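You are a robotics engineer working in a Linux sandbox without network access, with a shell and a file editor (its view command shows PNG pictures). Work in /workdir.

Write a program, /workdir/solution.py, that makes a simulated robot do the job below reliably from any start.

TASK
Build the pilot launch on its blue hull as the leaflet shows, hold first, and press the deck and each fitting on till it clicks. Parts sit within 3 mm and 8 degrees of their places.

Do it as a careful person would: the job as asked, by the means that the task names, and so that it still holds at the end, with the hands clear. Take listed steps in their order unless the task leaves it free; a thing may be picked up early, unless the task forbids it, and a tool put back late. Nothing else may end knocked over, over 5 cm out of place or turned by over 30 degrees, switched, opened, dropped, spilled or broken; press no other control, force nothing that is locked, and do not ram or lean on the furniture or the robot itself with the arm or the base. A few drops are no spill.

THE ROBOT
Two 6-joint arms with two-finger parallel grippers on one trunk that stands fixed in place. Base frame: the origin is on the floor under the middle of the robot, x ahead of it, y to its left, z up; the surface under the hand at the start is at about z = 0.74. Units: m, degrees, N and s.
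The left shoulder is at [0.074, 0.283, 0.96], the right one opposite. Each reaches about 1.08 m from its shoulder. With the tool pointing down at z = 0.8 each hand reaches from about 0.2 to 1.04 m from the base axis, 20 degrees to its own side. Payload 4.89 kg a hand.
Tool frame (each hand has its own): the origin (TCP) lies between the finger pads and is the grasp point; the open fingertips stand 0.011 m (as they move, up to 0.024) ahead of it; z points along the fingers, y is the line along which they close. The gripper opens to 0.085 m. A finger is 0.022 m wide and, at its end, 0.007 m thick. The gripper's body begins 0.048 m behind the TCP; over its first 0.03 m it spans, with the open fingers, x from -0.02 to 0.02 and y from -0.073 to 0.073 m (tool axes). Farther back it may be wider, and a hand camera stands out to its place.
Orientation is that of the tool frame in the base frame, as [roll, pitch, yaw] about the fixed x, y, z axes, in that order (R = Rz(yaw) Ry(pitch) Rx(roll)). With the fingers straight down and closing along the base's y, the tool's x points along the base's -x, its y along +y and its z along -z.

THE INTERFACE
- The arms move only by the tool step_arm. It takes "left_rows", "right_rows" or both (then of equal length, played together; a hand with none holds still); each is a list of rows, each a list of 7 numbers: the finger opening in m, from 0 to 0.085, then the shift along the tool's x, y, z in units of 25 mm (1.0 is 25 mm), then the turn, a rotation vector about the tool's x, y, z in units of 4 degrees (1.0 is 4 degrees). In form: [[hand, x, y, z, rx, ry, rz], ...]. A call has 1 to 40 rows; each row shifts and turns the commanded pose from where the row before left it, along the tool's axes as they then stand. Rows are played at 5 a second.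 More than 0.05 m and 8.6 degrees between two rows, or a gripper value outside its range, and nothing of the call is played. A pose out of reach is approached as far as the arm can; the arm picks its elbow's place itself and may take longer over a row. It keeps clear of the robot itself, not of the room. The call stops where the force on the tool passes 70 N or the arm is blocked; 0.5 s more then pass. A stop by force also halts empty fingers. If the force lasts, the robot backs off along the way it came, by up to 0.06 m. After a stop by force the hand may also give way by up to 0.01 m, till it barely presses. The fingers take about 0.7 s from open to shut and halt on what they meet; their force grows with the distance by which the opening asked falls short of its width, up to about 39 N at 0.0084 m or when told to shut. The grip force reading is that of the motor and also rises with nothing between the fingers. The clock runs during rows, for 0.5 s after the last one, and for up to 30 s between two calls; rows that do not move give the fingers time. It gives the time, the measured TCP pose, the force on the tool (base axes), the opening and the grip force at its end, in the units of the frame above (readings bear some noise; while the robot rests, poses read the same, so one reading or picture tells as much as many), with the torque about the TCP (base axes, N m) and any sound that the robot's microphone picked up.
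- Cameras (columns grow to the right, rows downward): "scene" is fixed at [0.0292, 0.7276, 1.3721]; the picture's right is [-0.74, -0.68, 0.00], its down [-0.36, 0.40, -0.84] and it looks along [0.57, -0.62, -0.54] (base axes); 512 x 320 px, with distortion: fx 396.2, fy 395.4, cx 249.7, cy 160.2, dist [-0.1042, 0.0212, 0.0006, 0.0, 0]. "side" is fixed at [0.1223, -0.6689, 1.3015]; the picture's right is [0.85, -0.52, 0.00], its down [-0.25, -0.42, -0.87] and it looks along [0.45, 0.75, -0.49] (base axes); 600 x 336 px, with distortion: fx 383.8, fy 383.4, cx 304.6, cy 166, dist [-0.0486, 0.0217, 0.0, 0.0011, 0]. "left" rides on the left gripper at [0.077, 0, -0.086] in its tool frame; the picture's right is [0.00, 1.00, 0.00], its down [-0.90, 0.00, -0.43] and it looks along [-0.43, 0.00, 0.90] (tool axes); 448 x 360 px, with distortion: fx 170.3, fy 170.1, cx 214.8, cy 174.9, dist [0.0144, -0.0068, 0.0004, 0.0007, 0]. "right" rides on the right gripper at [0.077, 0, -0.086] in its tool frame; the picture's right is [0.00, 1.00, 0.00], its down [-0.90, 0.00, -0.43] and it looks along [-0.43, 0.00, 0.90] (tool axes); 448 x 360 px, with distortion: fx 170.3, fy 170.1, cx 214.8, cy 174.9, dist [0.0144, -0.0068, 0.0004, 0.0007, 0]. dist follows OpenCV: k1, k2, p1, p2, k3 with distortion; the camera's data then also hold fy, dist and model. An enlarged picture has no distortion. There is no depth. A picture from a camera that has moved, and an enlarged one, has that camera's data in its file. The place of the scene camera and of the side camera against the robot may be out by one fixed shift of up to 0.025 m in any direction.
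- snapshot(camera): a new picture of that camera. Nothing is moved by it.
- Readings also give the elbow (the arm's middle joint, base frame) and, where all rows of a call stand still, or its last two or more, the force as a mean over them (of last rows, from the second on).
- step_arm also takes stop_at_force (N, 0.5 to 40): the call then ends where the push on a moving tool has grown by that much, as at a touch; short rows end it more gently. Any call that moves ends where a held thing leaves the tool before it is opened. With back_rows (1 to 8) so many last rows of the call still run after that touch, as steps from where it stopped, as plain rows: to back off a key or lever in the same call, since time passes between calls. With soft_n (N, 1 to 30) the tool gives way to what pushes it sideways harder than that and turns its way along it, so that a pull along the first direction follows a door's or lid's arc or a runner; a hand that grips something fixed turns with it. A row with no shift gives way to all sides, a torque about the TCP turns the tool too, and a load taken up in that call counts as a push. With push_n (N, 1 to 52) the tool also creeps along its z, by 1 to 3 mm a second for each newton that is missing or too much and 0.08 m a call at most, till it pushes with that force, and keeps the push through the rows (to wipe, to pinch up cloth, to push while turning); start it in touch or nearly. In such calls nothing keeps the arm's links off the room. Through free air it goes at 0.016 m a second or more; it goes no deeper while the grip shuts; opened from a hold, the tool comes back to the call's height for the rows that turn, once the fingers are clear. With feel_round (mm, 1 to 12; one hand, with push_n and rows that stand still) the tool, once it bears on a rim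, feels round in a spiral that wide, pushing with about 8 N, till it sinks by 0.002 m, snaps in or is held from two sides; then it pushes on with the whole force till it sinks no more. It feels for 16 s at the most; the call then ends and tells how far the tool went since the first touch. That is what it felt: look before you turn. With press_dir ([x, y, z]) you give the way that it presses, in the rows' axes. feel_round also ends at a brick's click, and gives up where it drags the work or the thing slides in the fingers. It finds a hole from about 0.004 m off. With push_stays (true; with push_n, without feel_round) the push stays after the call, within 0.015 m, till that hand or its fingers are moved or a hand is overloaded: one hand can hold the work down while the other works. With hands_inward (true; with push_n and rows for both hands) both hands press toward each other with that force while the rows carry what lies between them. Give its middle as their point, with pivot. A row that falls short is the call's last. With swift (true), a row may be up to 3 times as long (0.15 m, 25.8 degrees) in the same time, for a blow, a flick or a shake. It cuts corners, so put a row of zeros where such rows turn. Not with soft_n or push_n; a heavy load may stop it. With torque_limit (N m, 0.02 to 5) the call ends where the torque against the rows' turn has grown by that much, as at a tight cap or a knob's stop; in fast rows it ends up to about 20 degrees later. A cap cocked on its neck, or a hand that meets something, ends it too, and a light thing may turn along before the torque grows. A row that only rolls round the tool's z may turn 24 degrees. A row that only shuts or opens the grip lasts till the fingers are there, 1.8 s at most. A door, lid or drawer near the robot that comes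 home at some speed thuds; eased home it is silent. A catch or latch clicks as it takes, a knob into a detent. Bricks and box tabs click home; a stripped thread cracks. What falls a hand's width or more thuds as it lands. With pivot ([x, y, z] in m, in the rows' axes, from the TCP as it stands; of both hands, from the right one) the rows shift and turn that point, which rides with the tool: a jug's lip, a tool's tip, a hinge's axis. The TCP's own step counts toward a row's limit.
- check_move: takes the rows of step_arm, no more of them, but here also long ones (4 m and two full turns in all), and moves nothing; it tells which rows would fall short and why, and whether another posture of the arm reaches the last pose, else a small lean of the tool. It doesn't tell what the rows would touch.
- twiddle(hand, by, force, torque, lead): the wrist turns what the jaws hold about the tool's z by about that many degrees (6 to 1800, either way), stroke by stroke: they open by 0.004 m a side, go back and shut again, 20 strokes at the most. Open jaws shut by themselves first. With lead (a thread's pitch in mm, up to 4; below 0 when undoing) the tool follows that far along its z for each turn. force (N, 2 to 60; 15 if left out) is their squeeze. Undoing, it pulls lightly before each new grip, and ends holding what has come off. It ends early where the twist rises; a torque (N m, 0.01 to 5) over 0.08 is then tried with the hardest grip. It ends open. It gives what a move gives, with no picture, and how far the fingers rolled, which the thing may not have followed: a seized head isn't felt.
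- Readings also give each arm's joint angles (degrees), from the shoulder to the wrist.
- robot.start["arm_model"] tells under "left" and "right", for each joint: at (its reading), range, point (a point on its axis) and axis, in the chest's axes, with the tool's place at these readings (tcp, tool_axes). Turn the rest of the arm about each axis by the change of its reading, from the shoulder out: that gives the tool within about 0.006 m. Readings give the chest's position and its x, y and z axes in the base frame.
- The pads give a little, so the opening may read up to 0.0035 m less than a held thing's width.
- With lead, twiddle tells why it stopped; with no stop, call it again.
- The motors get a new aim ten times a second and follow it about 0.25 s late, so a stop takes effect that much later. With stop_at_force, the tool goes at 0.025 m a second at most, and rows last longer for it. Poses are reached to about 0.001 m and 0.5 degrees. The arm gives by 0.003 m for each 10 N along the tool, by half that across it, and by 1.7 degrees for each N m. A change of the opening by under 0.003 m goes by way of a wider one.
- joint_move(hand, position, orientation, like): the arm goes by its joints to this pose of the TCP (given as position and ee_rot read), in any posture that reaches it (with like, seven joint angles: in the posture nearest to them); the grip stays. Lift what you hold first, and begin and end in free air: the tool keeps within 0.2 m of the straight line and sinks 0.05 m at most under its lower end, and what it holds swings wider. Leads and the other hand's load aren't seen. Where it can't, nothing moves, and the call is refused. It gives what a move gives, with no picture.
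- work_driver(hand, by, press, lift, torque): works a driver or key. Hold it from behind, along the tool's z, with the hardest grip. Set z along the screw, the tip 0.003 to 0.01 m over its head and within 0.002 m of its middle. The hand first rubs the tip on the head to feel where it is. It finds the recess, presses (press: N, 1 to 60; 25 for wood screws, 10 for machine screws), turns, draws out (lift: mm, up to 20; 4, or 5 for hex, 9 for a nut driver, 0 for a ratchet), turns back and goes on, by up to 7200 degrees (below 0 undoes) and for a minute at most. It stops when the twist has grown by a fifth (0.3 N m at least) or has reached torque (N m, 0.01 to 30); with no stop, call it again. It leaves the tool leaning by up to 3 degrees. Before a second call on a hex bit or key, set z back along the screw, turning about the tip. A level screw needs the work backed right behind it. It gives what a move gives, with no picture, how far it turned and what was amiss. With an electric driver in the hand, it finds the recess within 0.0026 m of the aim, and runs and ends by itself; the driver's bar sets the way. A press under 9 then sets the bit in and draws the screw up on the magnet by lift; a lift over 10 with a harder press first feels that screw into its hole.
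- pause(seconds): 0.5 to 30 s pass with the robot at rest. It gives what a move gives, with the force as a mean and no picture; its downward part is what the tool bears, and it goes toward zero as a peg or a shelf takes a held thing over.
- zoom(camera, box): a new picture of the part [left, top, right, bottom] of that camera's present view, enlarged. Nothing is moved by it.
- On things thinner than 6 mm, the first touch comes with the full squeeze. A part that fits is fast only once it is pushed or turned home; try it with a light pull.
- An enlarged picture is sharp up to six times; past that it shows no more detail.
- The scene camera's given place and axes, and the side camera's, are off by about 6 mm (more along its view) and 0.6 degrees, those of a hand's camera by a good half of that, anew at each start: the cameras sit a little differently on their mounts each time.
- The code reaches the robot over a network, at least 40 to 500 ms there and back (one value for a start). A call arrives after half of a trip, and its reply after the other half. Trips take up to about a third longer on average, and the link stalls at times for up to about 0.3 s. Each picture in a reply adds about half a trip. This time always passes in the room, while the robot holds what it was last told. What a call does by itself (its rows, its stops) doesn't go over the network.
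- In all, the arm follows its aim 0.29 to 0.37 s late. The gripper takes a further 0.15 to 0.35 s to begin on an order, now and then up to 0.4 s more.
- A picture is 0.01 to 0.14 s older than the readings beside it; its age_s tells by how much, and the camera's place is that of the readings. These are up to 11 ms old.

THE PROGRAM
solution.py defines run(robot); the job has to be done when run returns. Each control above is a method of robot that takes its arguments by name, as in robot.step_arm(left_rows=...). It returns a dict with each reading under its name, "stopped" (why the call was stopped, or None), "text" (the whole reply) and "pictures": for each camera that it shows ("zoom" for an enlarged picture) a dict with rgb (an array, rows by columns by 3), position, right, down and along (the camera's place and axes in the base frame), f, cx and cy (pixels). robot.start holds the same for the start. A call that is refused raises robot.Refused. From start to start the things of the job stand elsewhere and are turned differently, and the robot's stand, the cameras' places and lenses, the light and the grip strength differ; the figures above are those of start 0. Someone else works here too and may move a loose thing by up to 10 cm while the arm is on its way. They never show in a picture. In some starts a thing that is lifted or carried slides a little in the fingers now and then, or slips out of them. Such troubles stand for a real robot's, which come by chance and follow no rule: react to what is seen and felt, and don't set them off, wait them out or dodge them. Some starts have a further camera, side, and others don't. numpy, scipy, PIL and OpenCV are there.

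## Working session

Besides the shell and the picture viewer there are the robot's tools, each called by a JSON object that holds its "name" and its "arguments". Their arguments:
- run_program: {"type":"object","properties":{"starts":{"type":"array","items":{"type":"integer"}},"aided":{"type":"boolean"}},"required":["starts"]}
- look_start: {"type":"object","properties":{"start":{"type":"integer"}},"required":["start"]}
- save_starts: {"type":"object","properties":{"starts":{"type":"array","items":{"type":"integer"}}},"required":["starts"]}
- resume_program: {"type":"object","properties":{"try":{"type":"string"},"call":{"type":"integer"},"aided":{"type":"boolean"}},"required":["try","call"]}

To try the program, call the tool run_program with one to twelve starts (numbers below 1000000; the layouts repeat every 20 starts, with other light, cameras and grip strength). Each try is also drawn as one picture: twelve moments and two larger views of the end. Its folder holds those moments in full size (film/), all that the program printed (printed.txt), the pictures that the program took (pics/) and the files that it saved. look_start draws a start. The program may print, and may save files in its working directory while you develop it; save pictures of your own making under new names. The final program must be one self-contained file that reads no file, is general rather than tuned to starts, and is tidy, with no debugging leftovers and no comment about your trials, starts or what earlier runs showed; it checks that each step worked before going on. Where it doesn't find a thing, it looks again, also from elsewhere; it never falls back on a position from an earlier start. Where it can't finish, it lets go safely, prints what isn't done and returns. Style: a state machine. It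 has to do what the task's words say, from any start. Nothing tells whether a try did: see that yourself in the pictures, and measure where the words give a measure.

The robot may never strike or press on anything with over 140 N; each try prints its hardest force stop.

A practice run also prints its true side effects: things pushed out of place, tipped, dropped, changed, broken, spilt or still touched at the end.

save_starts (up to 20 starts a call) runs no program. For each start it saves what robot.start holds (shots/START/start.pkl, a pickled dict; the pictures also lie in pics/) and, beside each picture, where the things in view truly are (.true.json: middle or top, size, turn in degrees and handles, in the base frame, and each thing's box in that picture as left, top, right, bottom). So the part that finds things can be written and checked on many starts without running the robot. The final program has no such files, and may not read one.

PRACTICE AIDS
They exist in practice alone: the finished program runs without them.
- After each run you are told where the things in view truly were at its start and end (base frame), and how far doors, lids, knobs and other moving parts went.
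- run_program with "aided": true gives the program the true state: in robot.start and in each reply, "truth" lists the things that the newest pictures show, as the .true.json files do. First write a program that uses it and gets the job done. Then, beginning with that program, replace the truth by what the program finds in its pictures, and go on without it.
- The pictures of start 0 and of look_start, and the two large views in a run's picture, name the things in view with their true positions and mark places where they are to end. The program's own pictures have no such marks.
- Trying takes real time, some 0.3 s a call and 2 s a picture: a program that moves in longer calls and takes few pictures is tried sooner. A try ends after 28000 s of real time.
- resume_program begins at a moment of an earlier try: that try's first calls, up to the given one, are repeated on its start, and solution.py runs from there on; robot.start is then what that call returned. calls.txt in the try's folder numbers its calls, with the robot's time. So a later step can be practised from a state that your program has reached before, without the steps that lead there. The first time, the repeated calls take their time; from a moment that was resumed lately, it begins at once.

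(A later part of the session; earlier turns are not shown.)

{"name": "run_program", "arguments": {"starts": [57,58,59,60,61,62,63,64,65,66,67,68]}}

```text
start 57: the program ran to its end; ended at 984 s after 525 calls; force stops 0; side effects: none; picture: runs/031_start57/film.png
truly, at the start (base frame, m): steering servo middle [0.705, 0.193, 0.753], turned -27.0 degrees; launch motor middle [0.949, 0.359, 0.75], turned -57.0 degrees; launch battery middle [0.609, 0.337, 0.75], turned -53.0 degrees; trim weight middle [0.794, 0.285, 0.748], turned 116.0 degrees; main deck middle [0.569, 0.029, 0.758], turned -88.0 degrees; deck bollard middle [0.549, 0.27, 0.75], turned 84.0 degrees; deck bollard middle [0.615, 0.253, 0.75], turned 61.0 degrees; deck bollard middle [0.746, 0.264, 0.75], turned -55.0 degrees; deck bollard middle [0.669, 0.036, 0.75], turned 133.0 degrees; towing post middle [0.723, -0.462, 0.753], turned 145.0 degrees; anchor winch middle [0.598, -0.342, 0.753], turned 54.0 degrees; launch cabin middle [0.572, -0.141, 0.756], turned 16.0 degrees; life raft middle [0.851, -0.263, 0.753], turned -91.0 degrees; mushroom vent middle [0.522, -0.349, 0.75], turned 165.0 degrees; smoke stack middle [0.595, -0.228, 0.757], turned -155.0 degrees; wheelhouse middle [0.643, -0.425, 0.756], turned -103.0 degrees
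truly, at the end (base frame, m): steering servo middle [0.76, 0.022, 0.789], turned -90.0 degrees; launch motor middle [0.76, -0.022, 0.786], turned -90.0 degrees; launch battery middle [0.76, -0.084, 0.786], turned -90.0 degrees; trim weight middle [0.759, -0.132, 0.784], turned 90.0 degrees; main deck middle [0.76, -0.055, 0.829], turned -90.0 degrees; deck bollard middle [0.725, 0.092, 0.82], turned 68.0 degrees; deck bollard middle [0.724, -0.18, 0.82], turned 76.0 degrees; deck bollard middle [0.795, 0.092, 0.82], turned -70.0 degrees; deck bollard middle [0.794, -0.18, 0.82], turned 133.0 degrees; towing post middle [0.76, 0.072, 0.823], turned -140.0 degrees; anchor winch middle [0.759, -0.207, 0.823], turned 90.0 degrees; launch cabin middle [0.76, -0.095, 0.837], turned -90.0 degrees; life raft middle [0.76, 0.029, 0.833], turned -89.0 degrees; mushroom vent middle [0.76, -0.064, 0.857], turned -106.0 degrees; smoke stack middle [0.76, -0.015, 0.857], turned -139.0 degrees; wheelhouse middle [0.76, -0.107, 0.863], turned -90.0 degrees
The pilot launch is built.

start 58: the program ran to its end; ended at 1002 s after 551 calls; force stops 0; side effects: none; picture: runs/031_start58/film.png
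truly, at the start (base frame, m): steering servo middle [0.557, 0.372, 0.753], turned -113.0 degrees; launch motor middle [0.547, 0.437, 0.75], turned 176.0 degrees; launch battery middle [0.665, 0.362, 0.75], turned 25.0 degrees; trim weight middle [0.747, 0.449, 0.748], turned 100.0 degrees; main deck middle [0.494, 0.153, 0.758], turned -106.0 degrees; deck bollard middle [0.683, 0.289, 0.75], turned -80.0 degrees; deck bollard middle [0.781, 0.086, 0.75], turned -113.0 degrees; deck bollard middle [0.451, 0.33, 0.75], turned -52.0 degrees; deck bollard middle [0.555, 0.48, 0.75], turned 131.0 degrees; towing post middle [0.77, 0.023, 0.753], turned -39.0 degrees; anchor winch middle [0.713, -0.177, 0.753], turned 27.0 degrees; launch cabin middle [0.527, -0.07, 0.756], turned 66.0 degrees; life raft middle [0.534, -0.334, 0.753], turned -20.0 degrees; mushroom vent middle [0.777, -0.184, 0.75], turned -81.0 degrees; smoke stack middle [0.743, -0.271, 0.757], turned -131.0 degrees; wheelhouse middle [0.501, -0.184, 0.756], turned 42.0 degrees
truly, at the end (base frame, m): steering servo middle [0.66, 0.172, 0.789], turned 90.0 degrees; launch motor middle [0.66, 0.128, 0.786], turned -90.0 degrees; launch battery middle [0.66, 0.067, 0.786], turned -90.0 degrees; trim weight middle [0.66, 0.017, 0.784], turned -90.0 degrees; main deck middle [0.66, 0.095, 0.829], turned -90.0 degrees; deck bollard middle [0.624, -0.03, 0.82], turned -80.0 degrees; deck bollard middle [0.694, -0.03, 0.82], turned 172.0 degrees; deck bollard middle [0.695, 0.242, 0.82], turned -53.0 degrees; deck bollard middle [0.625, 0.242, 0.82], turned 121.0 degrees; towing post middle [0.66, 0.222, 0.823], turned -174.0 degrees; anchor winch middle [0.659, -0.057, 0.823], turned 90.0 degrees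; launch cabin middle [0.66, 0.055, 0.837], turned -90.0 degrees; life raft middle [0.66, 0.179, 0.833], turned 89.0 degrees; mushroom vent middle [0.66, 0.086, 0.857], turned -14.0 degrees; smoke stack middle [0.66, 0.135, 0.857], turned -99.0 degrees; wheelhouse middle [0.66, 0.043, 0.863], turned -90.0 degrees
The pilot launch is built.

start 59: the program ran to its end; ended at 1165 s after 582 calls; force stops 0; side effects: none; picture: runs/031_start59/film.png
truly, at the start (base frame, m): steering servo middle [0.664, 0.044, 0.753], turned -39.0 degrees; launch motor middle [0.629, 0.324, 0.75], turned 160.0 degrees; launch battery middle [0.591, 0.239, 0.75], turned -123.0 degrees; trim weight middle [0.796, 0.4, 0.748], turned 135.0 degrees; main deck middle [0.559, 0.076, 0.758], turned 78.0 degrees; deck bollard middle [0.858, 0.147, 0.75], turned -79.0 degrees; deck bollard middle [0.558, 0.345, 0.75], turned -91.0 degrees; deck bollard middle [0.808, 0.247, 0.75], turned -18.0 degrees; deck bollard middle [0.621, 0.387, 0.75], turned 82.0 degrees; towing post middle [0.743, -0.434, 0.753], turned 89.0 degrees; anchor winch middle [0.957, -0.405, 0.753], turned -27.0 degrees; launch cabin middle [0.632, -0.098, 0.756], turned -157.0 degrees; life raft middle [0.599, -0.189, 0.753], turned 27.0 degrees; mushroom vent middle [1.016, -0.352, 0.75], turned -63.0 degrees; smoke stack middle [0.858, -0.13, 0.757], turned 5.0 degrees; wheelhouse middle [0.693, -0.364, 0.756], turned 7.0 degrees
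truly, at the end (base frame, m): steering servo middle [0.76, 0.071, 0.789], turned 90.0 degrees; launch motor middle [0.76, 0.028, 0.786], turned -90.0 degrees; launch battery middle [0.759, -0.035, 0.786], turned 90.0 degrees; trim weight middle [0.76, -0.084, 0.784], turned 90.0 degrees; main deck middle [0.759, -0.006, 0.829], turned -90.0 degrees; deck bollard middle [0.795, -0.13, 0.82], turned -34.0 degrees; deck bollard middle [0.794, 0.142, 0.82], turned -166.0 degrees; deck bollard middle [0.725, -0.131, 0.82], turned -108.0 degrees; deck bollard middle [0.724, 0.141, 0.82], turned -8.0 degrees; towing post middle [0.759, 0.121, 0.823], turned 164.0 degrees; anchor winch middle [0.76, -0.158, 0.823], turned 90.0 degrees; launch cabin middle [0.76, -0.046, 0.837], turned -90.0 degrees; life raft middle [0.759, 0.078, 0.833], turned -90.0 degrees; mushroom vent middle [0.76, -0.015, 0.857], turned -36.0 degrees; smoke stack middle [0.759, 0.034, 0.857], turned -131.0 degrees; wheelhouse middle [0.76, -0.058, 0.863], turned -90.0 degrees
The pilot launch is built.

start 60: the program ran to its end; ended at 1042 s after 545 calls; force stops 0; side effects: none; picture: runs/031_start60/film.png
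truly, at the start (base frame, m): steering servo middle [0.71, 0.348, 0.753], turned 55.0 degrees; launch motor middle [0.505, 0.391, 0.75], turned 17.0 degrees; launch battery middle [0.779, 0.429, 0.75], turned 20.0 degrees; trim weight middle [0.374, 0.089, 0.748], turned -43.0 degrees; main deck middle [0.457, 0.182, 0.758], turned -87.0 degrees; deck bollard middle [0.758, 0.128, 0.75], turned 122.0 degrees; deck bollard middle [0.382, 0.314, 0.75], turned -32.0 degrees; deck bollard middle [0.722, 0.226, 0.75], turned 5.0 degrees; deck bollard middle [0.583, 0.399, 0.75], turned -102.0 degrees; towing post middle [0.818, -0.26, 0.753], turned -165.0 degrees; anchor winch middle [0.386, -0.239, 0.753], turned -45.0 degrees; launch cabin middle [0.486, 0.013, 0.756], turned 116.0 degrees; life raft middle [0.727, 0.051, 0.753], turned -96.0 degrees; mushroom vent middle [0.425, -0.081, 0.75], turned -154.0 degrees; smoke stack middle [0.488, -0.145, 0.757], turned -118.0 degrees; wheelhouse middle [0.75, -0.17, 0.756], turned -105.0 degrees
truly, at the end (base frame, m): steering servo middle [0.61, 0.173, 0.789], turned -90.0 degrees; launch motor middle [0.609, 0.128, 0.786], turned -90.0 degrees; launch battery middle [0.609, 0.066, 0.786], turned -90.0 degrees; trim weight middle [0.61, 0.017, 0.784], turned -90.0 degrees; main deck middle [0.61, 0.095, 0.829], turned -90.0 degrees; deck bollard middle [0.645, -0.029, 0.82], turned 48.0 degrees; deck bollard middle [0.644, 0.243, 0.82], turned -106.0 degrees; deck bollard middle [0.575, -0.03, 0.82], turned -85.0 degrees; deck bollard middle [0.574, 0.242, 0.82], turned 168.0 degrees; towing post middle [0.609, 0.222, 0.823], turned -75.0 degrees; anchor winch middle [0.61, -0.057, 0.823], turned 90.0 degrees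; launch cabin middle [0.61, 0.055, 0.837], turned -90.0 degrees; life raft middle [0.609, 0.179, 0.833], turned 90.0 degrees; mushroom vent middle [0.61, 0.086, 0.857], turned -98.0 degrees; smoke stack middle [0.61, 0.135, 0.857], turned -105.0 degrees; wheelhouse middle [0.61, 0.043, 0.863], turned -90.0 degrees
The pilot launch is built.

start 61: the program ran to its end; ended at 1097 s after 575 calls; force stops 0; side effects: none; picture: runs/031_start61/film.png
truly, at the start (base frame, m): steering servo middle [0.813, 0.49, 0.753], turned 86.0 degrees; launch motor middle [0.619, 0.38, 0.75], turned -136.0 degrees; launch battery middle [0.693, 0.521, 0.75], turned 109.0 degrees; trim weight middle [0.825, 0.202, 0.748], turned 89.0 degrees; main deck middle [0.533, 0.229, 0.758], turned -90.0 degrees; deck bollard middle [0.618, 0.212, 0.75], turned -178.0 degrees; deck bollard middle [0.689, 0.409, 0.75], turned -78.0 degrees; deck bollard middle [0.735, 0.367, 0.75], turned 34.0 degrees; deck bollard middle [0.849, 0.309, 0.75], turned -116.0 degrees; towing post middle [0.738, -0.264, 0.753], turned 1.0 degrees; anchor winch middle [0.771, -0.165, 0.753], turned -44.0 degrees; launch cabin middle [0.53, 0.043, 0.756], turned -101.0 degrees; life raft middle [0.651, -0.084, 0.753], turned -98.0 degrees; mushroom vent middle [0.76, -0.106, 0.75], turned -110.0 degrees; smoke stack middle [0.793, -0.217, 0.757], turned -25.0 degrees; wheelhouse middle [0.498, -0.131, 0.756], turned 106.0 degrees
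truly, at the end (base frame, m): steering servo middle [0.709, 0.222, 0.789], turned -90.0 degrees; launch motor middle [0.71, 0.178, 0.786], turned -90.0 degrees; launch battery middle [0.71, 0.116, 0.786], turned -90.0 degrees; trim weight middle [0.71, 0.067, 0.784], turned 90.0 degrees; main deck middle [0.71, 0.145, 0.829], turned -90.0 degrees; deck bollard middle [0.745, 0.02, 0.82], turned -178.0 degrees; deck bollard middle [0.674, 0.292, 0.82], turned -93.0 degrees; deck bollard middle [0.744, 0.292, 0.82], turned 30.0 degrees; deck bollard middle [0.675, 0.02, 0.82], turned 169.0 degrees; towing post middle [0.709, 0.272, 0.823], turned 75.0 degrees; anchor winch middle [0.71, -0.007, 0.823], turned 90.0 degrees; launch cabin middle [0.71, 0.105, 0.837], turned -90.0 degrees; life raft middle [0.709, 0.229, 0.833], turned -90.0 degrees; mushroom vent middle [0.71, 0.136, 0.857], turned -153.0 degrees; smoke stack middle [0.709, 0.185, 0.857], turned 3.0 degrees; wheelhouse middle [0.71, 0.093, 0.863], turned -90.0 degrees
The pilot launch is built.

start 62: the program ran to its end; ended at 1205 s after 609 calls; force stops 0; side effects: none; picture: runs/031_start62/film.png
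truly, at the start (base frame, m): steering servo middle [0.683, 0.359, 0.753], turned 65.0 degrees; launch motor middle [0.456, 0.299, 0.75], turned -123.0 degrees; launch battery middle [0.878, 0.349, 0.75], turned 21.0 degrees; trim weight middle [0.771, 0.263, 0.748], turned 44.0 degrees; main deck middle [0.514, 0.09, 0.758], turned -87.0 degrees; deck bollard middle [0.607, 0.282, 0.75], turned 2.0 degrees; deck bollard middle [0.571, 0.286, 0.75], turned -69.0 degrees; deck bollard middle [0.808, 0.081, 0.75], turned 60.0 degrees; deck bollard middle [0.724, 0.296, 0.75], turned -164.0 degrees; towing post middle [0.771, -0.146, 0.753], turned 159.0 degrees; anchor winch middle [0.533, -0.192, 0.753], turned 135.0 degrees; launch cabin middle [0.482, -0.078, 0.756], turned 28.0 degrees; life raft middle [0.819, -0.327, 0.753], turned -84.0 degrees; mushroom vent middle [0.734, -0.315, 0.75], turned 72.0 degrees; smoke stack middle [0.566, -0.269, 0.757], turned 0.0 degrees; wheelhouse middle [0.448, -0.356, 0.756], turned 124.0 degrees
truly, at the end (base frame, m): steering servo middle [0.659, 0.072, 0.789], turned -90.0 degrees; launch motor middle [0.659, 0.028, 0.786], turned -90.0 degrees; launch battery middle [0.659, -0.034, 0.786], turned -90.0 degrees; trim weight middle [0.66, -0.083, 0.784], turned -90.0 degrees; main deck middle [0.66, -0.005, 0.829], turned -90.0 degrees; deck bollard middle [0.695, 0.142, 0.82], turned -13.0 degrees; deck bollard middle [0.625, -0.13, 0.82], turned -154.0 degrees; deck bollard middle [0.695, -0.13, 0.82], turned 0.0 degrees; deck bollard middle [0.625, 0.142, 0.82], turned -179.0 degrees; towing post middle [0.66, 0.122, 0.823], turned -126.0 degrees; anchor winch middle [0.66, -0.157, 0.823], turned -90.0 degrees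; launch cabin middle [0.66, -0.045, 0.837], turned -90.0 degrees; life raft middle [0.66, 0.079, 0.833], turned 91.0 degrees; mushroom vent middle [0.66, -0.014, 0.857], turned 178.0 degrees; smoke stack middle [0.66, 0.035, 0.857], turned 32.0 degrees; wheelhouse middle [0.66, -0.057, 0.863], turned -90.0 degrees
The pilot launch is built.

start 63: the program ran to its end; ended at 1263 s after 643 calls; force stops 0; side effects: none; picture: runs/031_start63/film.png
truly, at the start (base frame, m): steering servo middle [0.655, 0.225, 0.753], turned 42.0 degrees; launch motor middle [0.46, 0.146, 0.75], turned -154.0 degrees; launch battery middle [0.465, 0.25, 0.75], turned 134.0 degrees; trim weight middle [0.613, 0.206, 0.748], turned -177.0 degrees; main deck middle [0.47, -0.002, 0.758], turned -84.0 degrees; deck bollard middle [0.77, -0.001, 0.75], turned 72.0 degrees; deck bollard middle [0.393, 0.153, 0.75], turned -126.0 degrees; deck bollard middle [0.638, 0.162, 0.75], turned -51.0 degrees; deck bollard middle [0.557, 0.326, 0.75], turned 70.0 degrees; towing post middle [0.503, -0.227, 0.753], turned -155.0 degrees; anchor winch middle [0.624, -0.347, 0.753], turned -59.0 degrees; launch cabin middle [0.392, -0.177, 0.756], turned -96.0 degrees; life raft middle [0.493, -0.144, 0.753], turned -32.0 degrees; mushroom vent middle [0.81, -0.3, 0.75], turned 22.0 degrees; smoke stack middle [0.723, -0.203, 0.757], turned 22.0 degrees; wheelhouse middle [0.506, -0.324, 0.756], turned 151.0 degrees
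truly, at the end (base frame, m): steering servo middle [0.609, 0.022, 0.789], turned -90.0 degrees; launch motor middle [0.609, -0.022, 0.786], turned -90.0 degrees; launch battery middle [0.609, -0.085, 0.786], turned 90.0 degrees; trim weight middle [0.61, -0.133, 0.784], turned -90.0 degrees; main deck middle [0.61, -0.055, 0.829], turned -90.0 degrees; deck bollard middle [0.645, -0.18, 0.82], turned 132.0 degrees; deck bollard middle [0.575, -0.18, 0.82], turned 174.0 degrees; deck bollard middle [0.645, 0.092, 0.82], turned -55.0 degrees; deck bollard middle [0.575, 0.092, 0.82], turned -25.0 degrees; towing post middle [0.61, 0.072, 0.823], turned -85.0 degrees; anchor winch middle [0.61, -0.207, 0.823], turned 90.0 degrees; launch cabin middle [0.61, -0.095, 0.837], turned -90.0 degrees; life raft middle [0.61, 0.029, 0.833], turned 90.0 degrees; mushroom vent middle [0.61, -0.064, 0.857], turned 76.0 degrees; smoke stack middle [0.61, -0.015, 0.857], turned 93.0 degrees; wheelhouse middle [0.61, -0.107, 0.863], turned -90.0 degrees
The pilot launch is built.

start 64: the program ran to its end; ended at 1424 s after 658 calls; force stops 0; side effects: none; picture: runs/031_start64/film.png
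truly, at the start (base frame, m): steering servo middle [0.626, 0.3, 0.753], turned -28.0 degrees; launch motor middle [0.699, 0.35, 0.75], turned -130.0 degrees; launch battery middle [0.715, 0.158, 0.75], turned 80.0 degrees; trim weight middle [0.568, 0.375, 0.748], turned 86.0 degrees; main deck middle [0.433, 0.092, 0.758], turned -81.0 degrees; deck bollard middle [0.617, 0.455, 0.75], turned 154.0 degrees; deck bollard middle [0.486, 0.475, 0.75], turned 99.0 degrees; deck bollard middle [0.399, 0.363, 0.75], turned 164.0 degrees; deck bollard middle [0.451, 0.447, 0.75], turned -18.0 degrees; towing post middle [0.648, -0.219, 0.753], turned 162.0 degrees; anchor winch middle [0.545, -0.34, 0.753], turned 58.0 degrees; launch cabin middle [0.454, -0.126, 0.756], turned 4.0 degrees; life raft middle [0.39, -0.291, 0.753], turned 48.0 degrees; mushroom vent middle [0.765, -0.398, 0.75], turned 164.0 degrees; smoke stack middle [0.802, -0.343, 0.757], turned -2.0 degrees; wheelhouse middle [0.706, -0.289, 0.756], turned -89.0 degrees
truly, at the end (base frame, m): steering servo middle [0.609, 0.123, 0.789], turned -90.0 degrees; launch motor middle [0.61, 0.079, 0.786], turned -90.0 degrees; launch battery middle [0.61, 0.017, 0.786], turned 90.0 degrees; trim weight middle [0.61, -0.032, 0.784], turned -90.0 degrees; main deck middle [0.609, 0.046, 0.829], turned -90.0 degrees; deck bollard middle [0.644, 0.193, 0.82], turned 65.0 degrees; deck bollard middle [0.574, 0.193, 0.82], turned -6.0 degrees; deck bollard middle [0.645, -0.079, 0.82], turned 56.0 degrees; deck bollard middle [0.575, -0.079, 0.82], turned -139.0 degrees; towing post middle [0.609, 0.173, 0.823], turned -108.0 degrees; anchor winch middle [0.61, -0.106, 0.823], turned 90.0 degrees; launch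 cabin middle [0.61, 0.006, 0.837], turned -90.0 degrees; life raft middle [0.609, 0.13, 0.833], turned 90.0 degrees; mushroom vent middle [0.61, 0.037, 0.857], turned -89.0 degrees; smoke stack middle [0.609, 0.086, 0.857], turned 30.0 degrees; wheelhouse middle [0.61, -0.006, 0.863], turned -90.0 degrees
The pilot launch is built.

start 65: the program ran to its end; ended at 1185 s after 551 calls; force stops 0; side effects: none; picture: runs/031_start65/film.png
truly, at the start (base frame, m): steering servo middle [0.814, 0.307, 0.753], turned 79.0 degrees; launch motor middle [0.572, 0.324, 0.75], turned 118.0 degrees; launch battery middle [0.799, 0.359, 0.75], turned -4.0 degrees; trim weight middle [0.899, 0.207, 0.748], turned -79.0 degrees; main deck middle [0.612, 0.175, 0.758], turned -97.0 degrees; deck bollard middle [0.523, 0.408, 0.75], turned 121.0 degrees; deck bollard middle [0.727, 0.399, 0.75], turned 99.0 degrees; deck bollard middle [0.74, 0.504, 0.75], turned -47.0 degrees; deck bollard middle [0.884, 0.284, 0.75], turned -29.0 degrees; towing post middle [0.575, -0.103, 0.753], turned 36.0 degrees; anchor winch middle [0.806, -0.159, 0.753], turned 8.0 degrees; launch cabin middle [0.623, 0.021, 0.756], turned -7.0 degrees; life raft middle [0.794, -0.21, 0.753], turned 58.0 degrees; mushroom vent middle [0.657, -0.249, 0.75], turned -25.0 degrees; smoke stack middle [0.793, -0.26, 0.757], turned -59.0 degrees; wheelhouse middle [0.601, -0.18, 0.756], turned -163.0 degrees
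truly, at the end (base frame, m): steering servo middle [0.759, 0.171, 0.789], turned 90.0 degrees; launch motor middle [0.76, 0.128, 0.786], turned -90.0 degrees; launch battery middle [0.759, 0.065, 0.786], turned -90.0 degrees; trim weight middle [0.759, 0.017, 0.784], turned -90.0 degrees; main deck middle [0.76, 0.095, 0.829], turned -90.0 degrees; deck bollard middle [0.795, 0.242, 0.82], turned 106.0 degrees; deck bollard middle [0.725, -0.03, 0.82], turned -6.0 degrees; deck bollard middle [0.725, 0.242, 0.82], turned -62.0 degrees; deck bollard middle [0.795, -0.03, 0.82], turned -120.0 degrees; towing post middle [0.76, 0.222, 0.823], turned 126.0 degrees; anchor winch middle [0.76, -0.057, 0.823], turned 90.0 degrees; launch cabin middle [0.76, 0.055, 0.837], turned -90.0 degrees; life raft middle [0.76, 0.179, 0.833], turned 91.0 degrees; mushroom vent middle [0.759, 0.086, 0.857], turned 68.0 degrees; smoke stack middle [0.76, 0.135, 0.857], turned -27.0 degrees; wheelhouse middle [0.76, 0.043, 0.863], turned -90.0 degrees
The pilot launch is built.

start 66: the program ran to its end; ended at 1054 s after 535 calls; force stops 0; side effects: none; picture: runs/031_start66/film.png
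truly, at the start (base frame, m): steering servo middle [0.684, 0.456, 0.753], turned 40.0 degrees; launch motor middle [0.544, 0.373, 0.75], turned -12.0 degrees; launch battery middle [0.921, 0.521, 0.75], turned -94.0 degrees; trim weight middle [0.633, 0.424, 0.748], turned 93.0 degrees; main deck middle [0.587, 0.22, 0.758], turned -82.0 degrees; deck bollard middle [0.789, 0.407, 0.75], turned -68.0 degrees; deck bollard middle [0.666, 0.072, 0.75], turned -42.0 degrees; deck bollard middle [0.709, 0.345, 0.75], turned 71.0 degrees; deck bollard middle [0.673, 0.154, 0.75], turned -88.0 degrees; towing post middle [0.882, -0.162, 0.753], turned -114.0 degrees; anchor winch middle [0.907, -0.074, 0.753], turned 130.0 degrees; launch cabin middle [0.723, -0.207, 0.756], turned -9.0 degrees; life raft middle [0.543, -0.199, 0.753], turned -105.0 degrees; mushroom vent middle [0.592, 0.008, 0.75], turned -29.0 degrees; smoke stack middle [0.588, 0.062, 0.757], turned 22.0 degrees; wheelhouse middle [0.567, -0.063, 0.756], turned -160.0 degrees
truly, at the end (base frame, m): steering servo middle [0.76, 0.222, 0.789], turned -90.0 degrees; launch motor middle [0.759, 0.179, 0.786], turned -90.0 degrees; launch battery middle [0.759, 0.116, 0.786], turned 90.0 degrees; trim weight middle [0.76, 0.067, 0.784], turned -90.0 degrees; main deck middle [0.76, 0.145, 0.829], turned -90.0 degrees; deck bollard middle [0.725, 0.292, 0.82], turned -83.0 degrees; deck bollard middle [0.795, 0.02, 0.82], turned -117.0 degrees; deck bollard middle [0.795, 0.292, 0.82], turned 146.0 degrees; deck bollard middle [0.725, 0.02, 0.82], turned -178.0 degrees; towing post middle [0.76, 0.272, 0.823], turned -69.0 degrees; anchor winch middle [0.76, -0.007, 0.823], turned 90.0 degrees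; launch cabin middle [0.76, 0.105, 0.837], turned -90.0 degrees; life raft middle [0.76, 0.229, 0.833], turned -92.0 degrees; mushroom vent middle [0.76, 0.136, 0.857], turned -55.0 degrees; smoke stack middle [0.76, 0.185, 0.857], turned 39.0 degrees; wheelhouse middle [0.76, 0.093, 0.863], turned -90.0 degrees
The pilot launch is built.

start 67: the program ran to its end; ended at 1206 s after 571 calls; force stops 0; side effects: none; picture: runs/031_start67/film.png
truly, at the start (base frame, m): steering servo middle [0.632, 0.502, 0.753], turned -43.0 degrees; launch motor middle [0.542, 0.583, 0.75], turned -96.0 degrees; launch battery middle [0.578, 0.437, 0.75], turned 176.0 degrees; trim weight middle [0.917, 0.166, 0.748], turned -9.0 degrees; main deck middle [0.63, 0.202, 0.758], turned 89.0 degrees; deck bollard middle [0.658, 0.331, 0.75], turned -48.0 degrees; deck bollard middle [0.773, 0.473, 0.75], turned 134.0 degrees; deck bollard middle [0.667, 0.447, 0.75], turned -143.0 degrees; deck bollard middle [0.657, 0.409, 0.75], turned -129.0 degrees; towing post middle [0.828, -0.142, 0.753], turned 25.0 degrees; anchor winch middle [0.866, 0.158, 0.753], turned 24.0 degrees; launch cabin middle [0.591, 0.02, 0.756], turned -93.0 degrees; life raft middle [0.917, -0.194, 0.753], turned -35.0 degrees; mushroom vent middle [0.595, -0.092, 0.75], turned 175.0 degrees; smoke stack middle [0.596, -0.193, 0.757], turned -88.0 degrees; wheelhouse middle [0.897, -0.01, 0.756], turned 97.0 degrees
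truly, at the end (base frame, m): steering servo middle [0.76, 0.172, 0.789], turned -90.0 degrees; launch motor middle [0.76, 0.128, 0.786], turned -90.0 degrees; launch battery middle [0.759, 0.067, 0.786], turned 90.0 degrees; trim weight middle [0.759, 0.017, 0.784], turned -90.0 degrees; main deck middle [0.76, 0.095, 0.829], turned -90.0 degrees; deck bollard middle [0.794, -0.03, 0.82], turned -123.0 degrees; deck bollard middle [0.725, 0.242, 0.82], turned 119.0 degrees; deck bollard middle [0.795, 0.242, 0.82], turned 172.0 degrees; deck bollard middle [0.724, -0.03, 0.82], turned 156.0 degrees; towing post middle [0.76, 0.222, 0.823], turned 41.0 degrees; anchor winch middle [0.759, -0.057, 0.823], turned 90.0 degrees; launch cabin middle [0.76, 0.055, 0.837], turned -90.0 degrees; life raft middle [0.76, 0.179, 0.833], turned 89.0 degrees; mushroom vent middle [0.76, 0.086, 0.857], turned -104.0 degrees; smoke stack middle [0.76, 0.135, 0.857], turned -54.0 degrees; wheelhouse middle [0.76, 0.043, 0.863], turned -90.0 degrees
The pilot launch is built.

start 68: the program ran to its end; ended at 1583 s after 725 calls; force stops 0; side effects: none; picture: runs/031_start68/film.png
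truly, at the start (base frame, m): steering servo middle [0.725, 0.293, 0.753], turned 44.0 degrees; launch motor middle [0.651, 0.5, 0.75], turned -134.0 degrees; launch battery middle [0.69, 0.359, 0.75], turned 101.0 degrees; trim weight middle [0.831, 0.3, 0.748], turned -63.0 degrees; main deck middle [0.609, 0.153, 0.758], turned 78.0 degrees; deck bollard middle [0.805, 0.492, 0.75], turned -63.0 degrees; deck bollard middle [0.556, 0.533, 0.75], turned -112.0 degrees; deck bollard middle [0.898, 0.262, 0.75], turned -112.0 degrees; deck bollard middle [0.924, 0.179, 0.75], turned -135.0 degrees; towing post middle [0.749, -0.244, 0.753], turned 43.0 degrees; anchor winch middle [0.623, -0.166, 0.753], turned 47.0 degrees; launch cabin middle [0.593, -0.014, 0.756], turned 1.0 degrees; life raft middle [0.889, -0.314, 0.753], turned 141.0 degrees; mushroom vent middle [0.891, -0.156, 0.75], turned 132.0 degrees; smoke stack middle [0.71, -0.298, 0.757], turned -46.0 degrees; wheelhouse middle [0.814, -0.188, 0.756], turned -6.0 degrees
truly, at the end (base frame, m): steering servo middle [0.76, 0.171, 0.789], turned 90.0 degrees; launch motor middle [0.759, 0.128, 0.786], turned -90.0 degrees; launch battery middle [0.759, 0.065, 0.786], turned 90.0 degrees; trim weight middle [0.759, 0.016, 0.784], turned -90.0 degrees; main deck middle [0.759, 0.094, 0.829], turned -90.0 degrees; deck bollard middle [0.794, 0.241, 0.82], turned -118.0 degrees; deck bollard middle [0.724, 0.241, 0.82], turned 144.0 degrees; deck bollard middle [0.725, -0.031, 0.82], turned -172.0 degrees; deck bollard middle [0.795, -0.031, 0.82], turned 150.0 degrees; towing post middle [0.759, 0.221, 0.823], turned 163.0 degrees; anchor winch middle [0.76, -0.058, 0.823], turned 90.0 degrees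; launch cabin middle [0.76, 0.054, 0.837], turned -90.0 degrees; life raft middle [0.759, 0.178, 0.833], turned -90.0 degrees; mushroom vent middle [0.759, 0.085, 0.857], turned -151.0 degrees; smoke stack middle [0.759, 0.134, 0.857], turned -15.0 degrees; wheelhouse middle [0.76, 0.042, 0.863], turned -90.0 degrees
The pilot launch is built.
```

```bash
cd /workdir; cmp solution.py final_a.py && echo same; ls runs | tail -15; ls runs/031_start57 runs/031_start57/film; ls runs/031_start57/pics | tail -8
```

```text
same
029_start55
029_start56
030_start55
031_start57
031_start58
031_start59
031_start60
031_start61
031_start62
031_start63
031_start64
031_start65
031_start66
031_start67
031_start68
runs/031_start57:
calls.txt
film
film.png
pics
printed.txt
solution.py

runs/031_start57/film:
00_0s.png
01_38s.png
02_86s.png
03_113s.png
04_167s.png
05_233s.png
06_325s.png
07_450s.png
08_630s.png
09_746s.png
10_876s.png
11_984s.png
553_zoom.json
553_zoom.png
557_zoom.json
557_zoom.png
559_zoom.json
559_zoom.png
561_zoom.json
561_zoom.png
```

View /workdir/runs/031_start57/film.png

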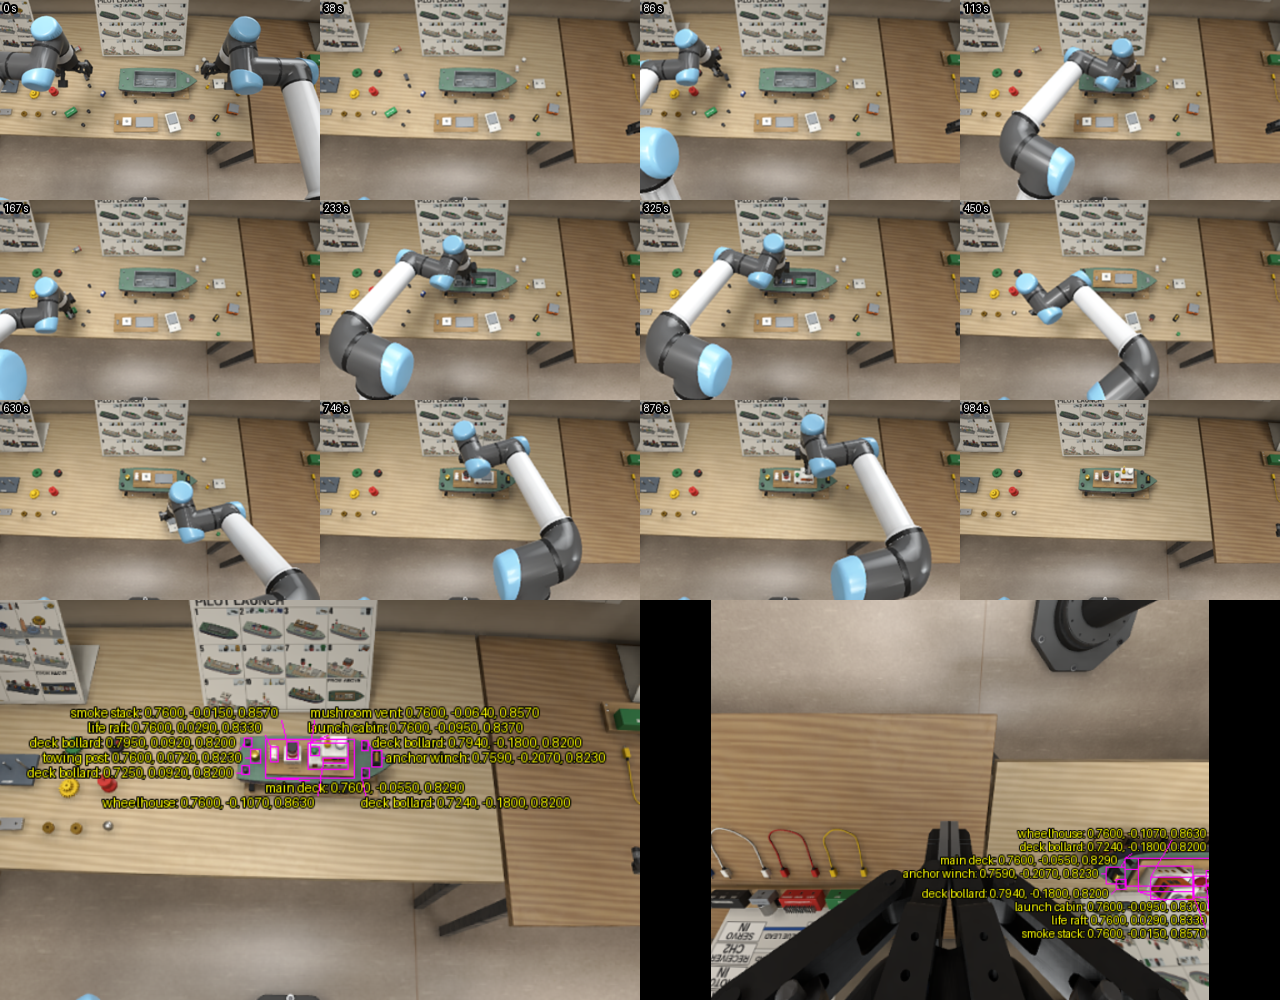

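```bash
cd /workdir; for s in 57 58 59 60 61 62 63 64 65 66 67 68; do echo "== $s"; cat runs/031_start$s/printed.txt; python3 -c "
from PIL import Image
print(Image.open('runs/031_start$s/film.png').size)"; done; cat runs/031_start57/calls.txt | tail -20
```

```text
== 57
The pilot launch is built.
(1280, 1000)
== 58
The pilot launch is built.
(1280, 1000)
== 59
The pilot launch is built.
(1280, 1000)
== 60
The pilot launch is built.
(1280, 1000)
== 61
The pilot launch is built.
(1280, 1000)
== 62
The pilot launch is built.
(1280, 1000)
== 63
The pilot launch is built.
(1280, 1000)
== 64
The pilot launch is built.
(1280, 1000)
== 65
The pilot launch is built.
(1280, 1000)
== 66
The pilot launch is built.
(1280, 1000)
== 67
The pilot launch is built.
(1280, 1000)
== 68
The pilot launch is built.
(1280, 1000)
506 938.0 s zoom
507 942.9 s step_arm
508 943.0 s zoom
509 944.6 s step_arm
510 947.1 s step_arm
511 948.6 s step_arm
512 949.9 s step_arm
513 951.0 s step_arm
514 953.1 s step_arm
515 954.7 s step_arm
516 957.2 s step_arm
517 959.7 s step_arm
518 961.6 s step_arm
519 963.4 s step_arm
520 964.7 s step_arm
521 966.0 s step_arm
522 974.2 s step_arm
523 976.6 s step_arm
524 978.3 s step_arm
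525 983.5 s step_arm
```

```bash
cd /workdir; for s in 57 58 59 60 61 62 63 64 65 66 67 68; do f=$(ls runs/031_start$s/film/* | tail -1); python3 -c "
from PIL import Image
print('$f', Image.open('$f').size)"; ls runs/031_start$s/pics | grep png | tail -4 | tr '\n' ' '; ls runs/031_start$s/pics | grep -c png; done; grep -n "def inspect\|def final\|def check\|def finish\|def verify\|^class \|^def " solution.py | head -150
```

```text
runs/031_start57/film/11_984s.png (640, 400)
553_zoom.png 557_zoom.png 559_zoom.png 561_zoom.png 140
runs/031_start58/film/11_1002s.png (640, 400)
580_zoom.png 584_zoom.png 586_zoom.png 588_zoom.png 151
runs/031_start59/film/11_1165s.png (640, 400)
610_zoom.png 614_zoom.png 616_zoom.png 618_zoom.png 147
runs/031_start60/film/11_1042s.png (640, 400)
577_zoom.png 581_zoom.png 583_zoom.png 585_zoom.png 147
runs/031_start61/film/11_1097s.png (640, 400)
603_zoom.png 607_zoom.png 609_zoom.png 612_zoom.png 159
runs/031_start62/film/11_1205s.png (640, 400)
621_zoom.png 625_zoom.png 627_zoom.png 629_zoom.png 162
runs/031_start63/film/11_1263s.png (640, 400)
674_zoom.png 678_zoom.png 680_zoom.png 682_zoom.png 184
runs/031_start64/film/11_1424s.png (640, 400)
692_zoom.png 696_zoom.png 699_zoom.png 701_zoom.png 187
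runs/031_start65/film/11_1185s.png (640, 400)
578_zoom.png 582_zoom.png 584_zoom.png 586_zoom.png 162
runs/031_start66/film/11_1054s.png (640, 400)
564_zoom.png 568_zoom.png 570_zoom.png 572_zoom.png 151
runs/031_start67/film/11_1206s.png (640, 400)
605_zoom.png 609_zoom.png 611_zoom.png 613_zoom.png 140
runs/031_start68/film/11_1583s.png (640, 400)
737_zoom.png 741_zoom.png 743_zoom.png 745_zoom.png 189
24:def turn(vector):
29:def turn_of(matrix):
33:def pose(position=(0, 0, 0), rotation=None, yaw=0.0):
40:def inverse(frame):
44:def carry(frame, points):
48:def shifted(frame, shift):
52:def turned_about(frame, point, vector):
56:def twist(vector):
61:def yaw_of(frame):
65:def wrap(angle, period=360.0):
69:def unit(vectors):
73:def apart(a, b):
78:def lattice(*halves):
83:def box_corners(low, high):
89:class Solid:
138:def block(length, width, bottom, top, tone, x=0.0, y=0.0, fillet=0.0, chamfer=0.0):
144:def cushion(length, width, height, radius, tone):
151:def turned(profile, tone, x=0.0, y=0.0, z=0.0, axis="z", fillet=0.0):
159:def peg(radius, bottom, top, x=0.0, y=0.0, chamfer=1.0):
163:class Shape:
215:class Grip:
225:class Kind:
245:def both_sides(make):
309:def hull_pieces(levels, tone):
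340:class View:
432:def leverage(points, pulls, frame):
438:def robust_step(rows, offsets, weights, scale, spread, so_far):
456:def fingertip(gap):
462:def gripper_shape(gap_mm):
475:def gripper(gap):
479:def tool_at(position, yaw=0.0, lean=0.0):
484:def over(tool, height):
490:def backed(tool, distance):
495:def tilt_and_yaw(frame):
501:class Arm:
649:def greenness(rgb):
654:def spot_hull(views):
678:def stance(arm, eye, yaw, lean=0.0):
696:def green_edges(view):
705:def calibrate(albums, hull):
756:def tone_table():
775:def log_colours(rgb):
781:def wood_tint(views):
789:def against_wood(rgb, tint):
804:def palette_numbers(rgb, tint):
816:def spot_leaflet(pictures, hull):
840:def cloud(shape):
845:def hand_cloud(gap_mm):
851:class Relief:
917:class Thing:
981:def lengthwise(shape):
985:def rests(kind):
992:def at_middle(kind, rotation, place, likeness):
996:def rest_height(shape, rest):
1000:def rest_yaws(kind, rest, step):
1005:def breadth(shape, rotation):
1010:def template(shape, direction):
1034:def likeness(pictures, shape, rotation, places):
1041:def share_in_tone(pictures, thing):
1048:def outdoes(pictures, rival, thing):
1059:class Colours:
1127:def sort_out(candidates, wanted, hull, least):
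1141:def polish(pictures, thing, swings):
1157:class Match:
1170:def surroundings(thing, margin):
1174:def pixels_per_mm(view, thing):
1178:def edge_grain(view, blur):
1185:def sample(image, view, points):
1189:def scan_edges(views, thing, yaws, shifts, blur, most):
1207:def fit_edges(views, thing, spread, reaches=(0.9, 0.6, 0.4, 0.3, 0.3)):
1223:def fit_resting(view, thing, reach):
1231:def pinpoint(view, tint, thing):
1244:def shows_print(view, thing):
1251:def top_told(views, block):
1258:def fit_square(views, thing, on_table):
1268:def settle(views, match):
1285:def seeds_by_colour(pictures, kind, rest, relief):
1295:def seeds_by_edges(views, guess, rest, relief):
1303:def seeds_by_turning(thing):
1309:def locate(views, tint, guess, relief, least_worth):
1331:def is_there(views, tint, thing):
1336:def slide_between(before, after, thing):
1359:class Plan:
1371:def hold_of(grip, yaw, lean):
1378:def hold_once_shut(hold, tool, frame):
1385:def alike(kind):
1390:def lookout(tool):
1395:def awkwardness(arm, tool, gap, relief, grazing=np.inf):
1406:def pick_cost(arm, thing, hold, width, relief, play=PICK_PLAY):
1421:def lean_cost(lean):
1425:def plan_fitting(arms, thing, seat, relief):
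1445:def plan_pressing(arms, thing, relief):
1459:def plan_side_push(arms, thing, relief):
1472:def square_lines(kind):
1478:def hold_at(thing, tips):
1490:def loose_holds(thing):
1510:def ways_down(kind, hold, width):
1528:def free_spots(shape, relief, table, near):
1543:def best_stand(arm, shape, hold, width, frame, relief, spots):
1555:def plan_relay(arms, thing, relief, spots):
1570:def plan_dragging(arms, thing, relief, choice):
1603:class Builder:
1992:    def check_hold(self):
2085:    def check_catches(self):
2116:def run(robot):
```

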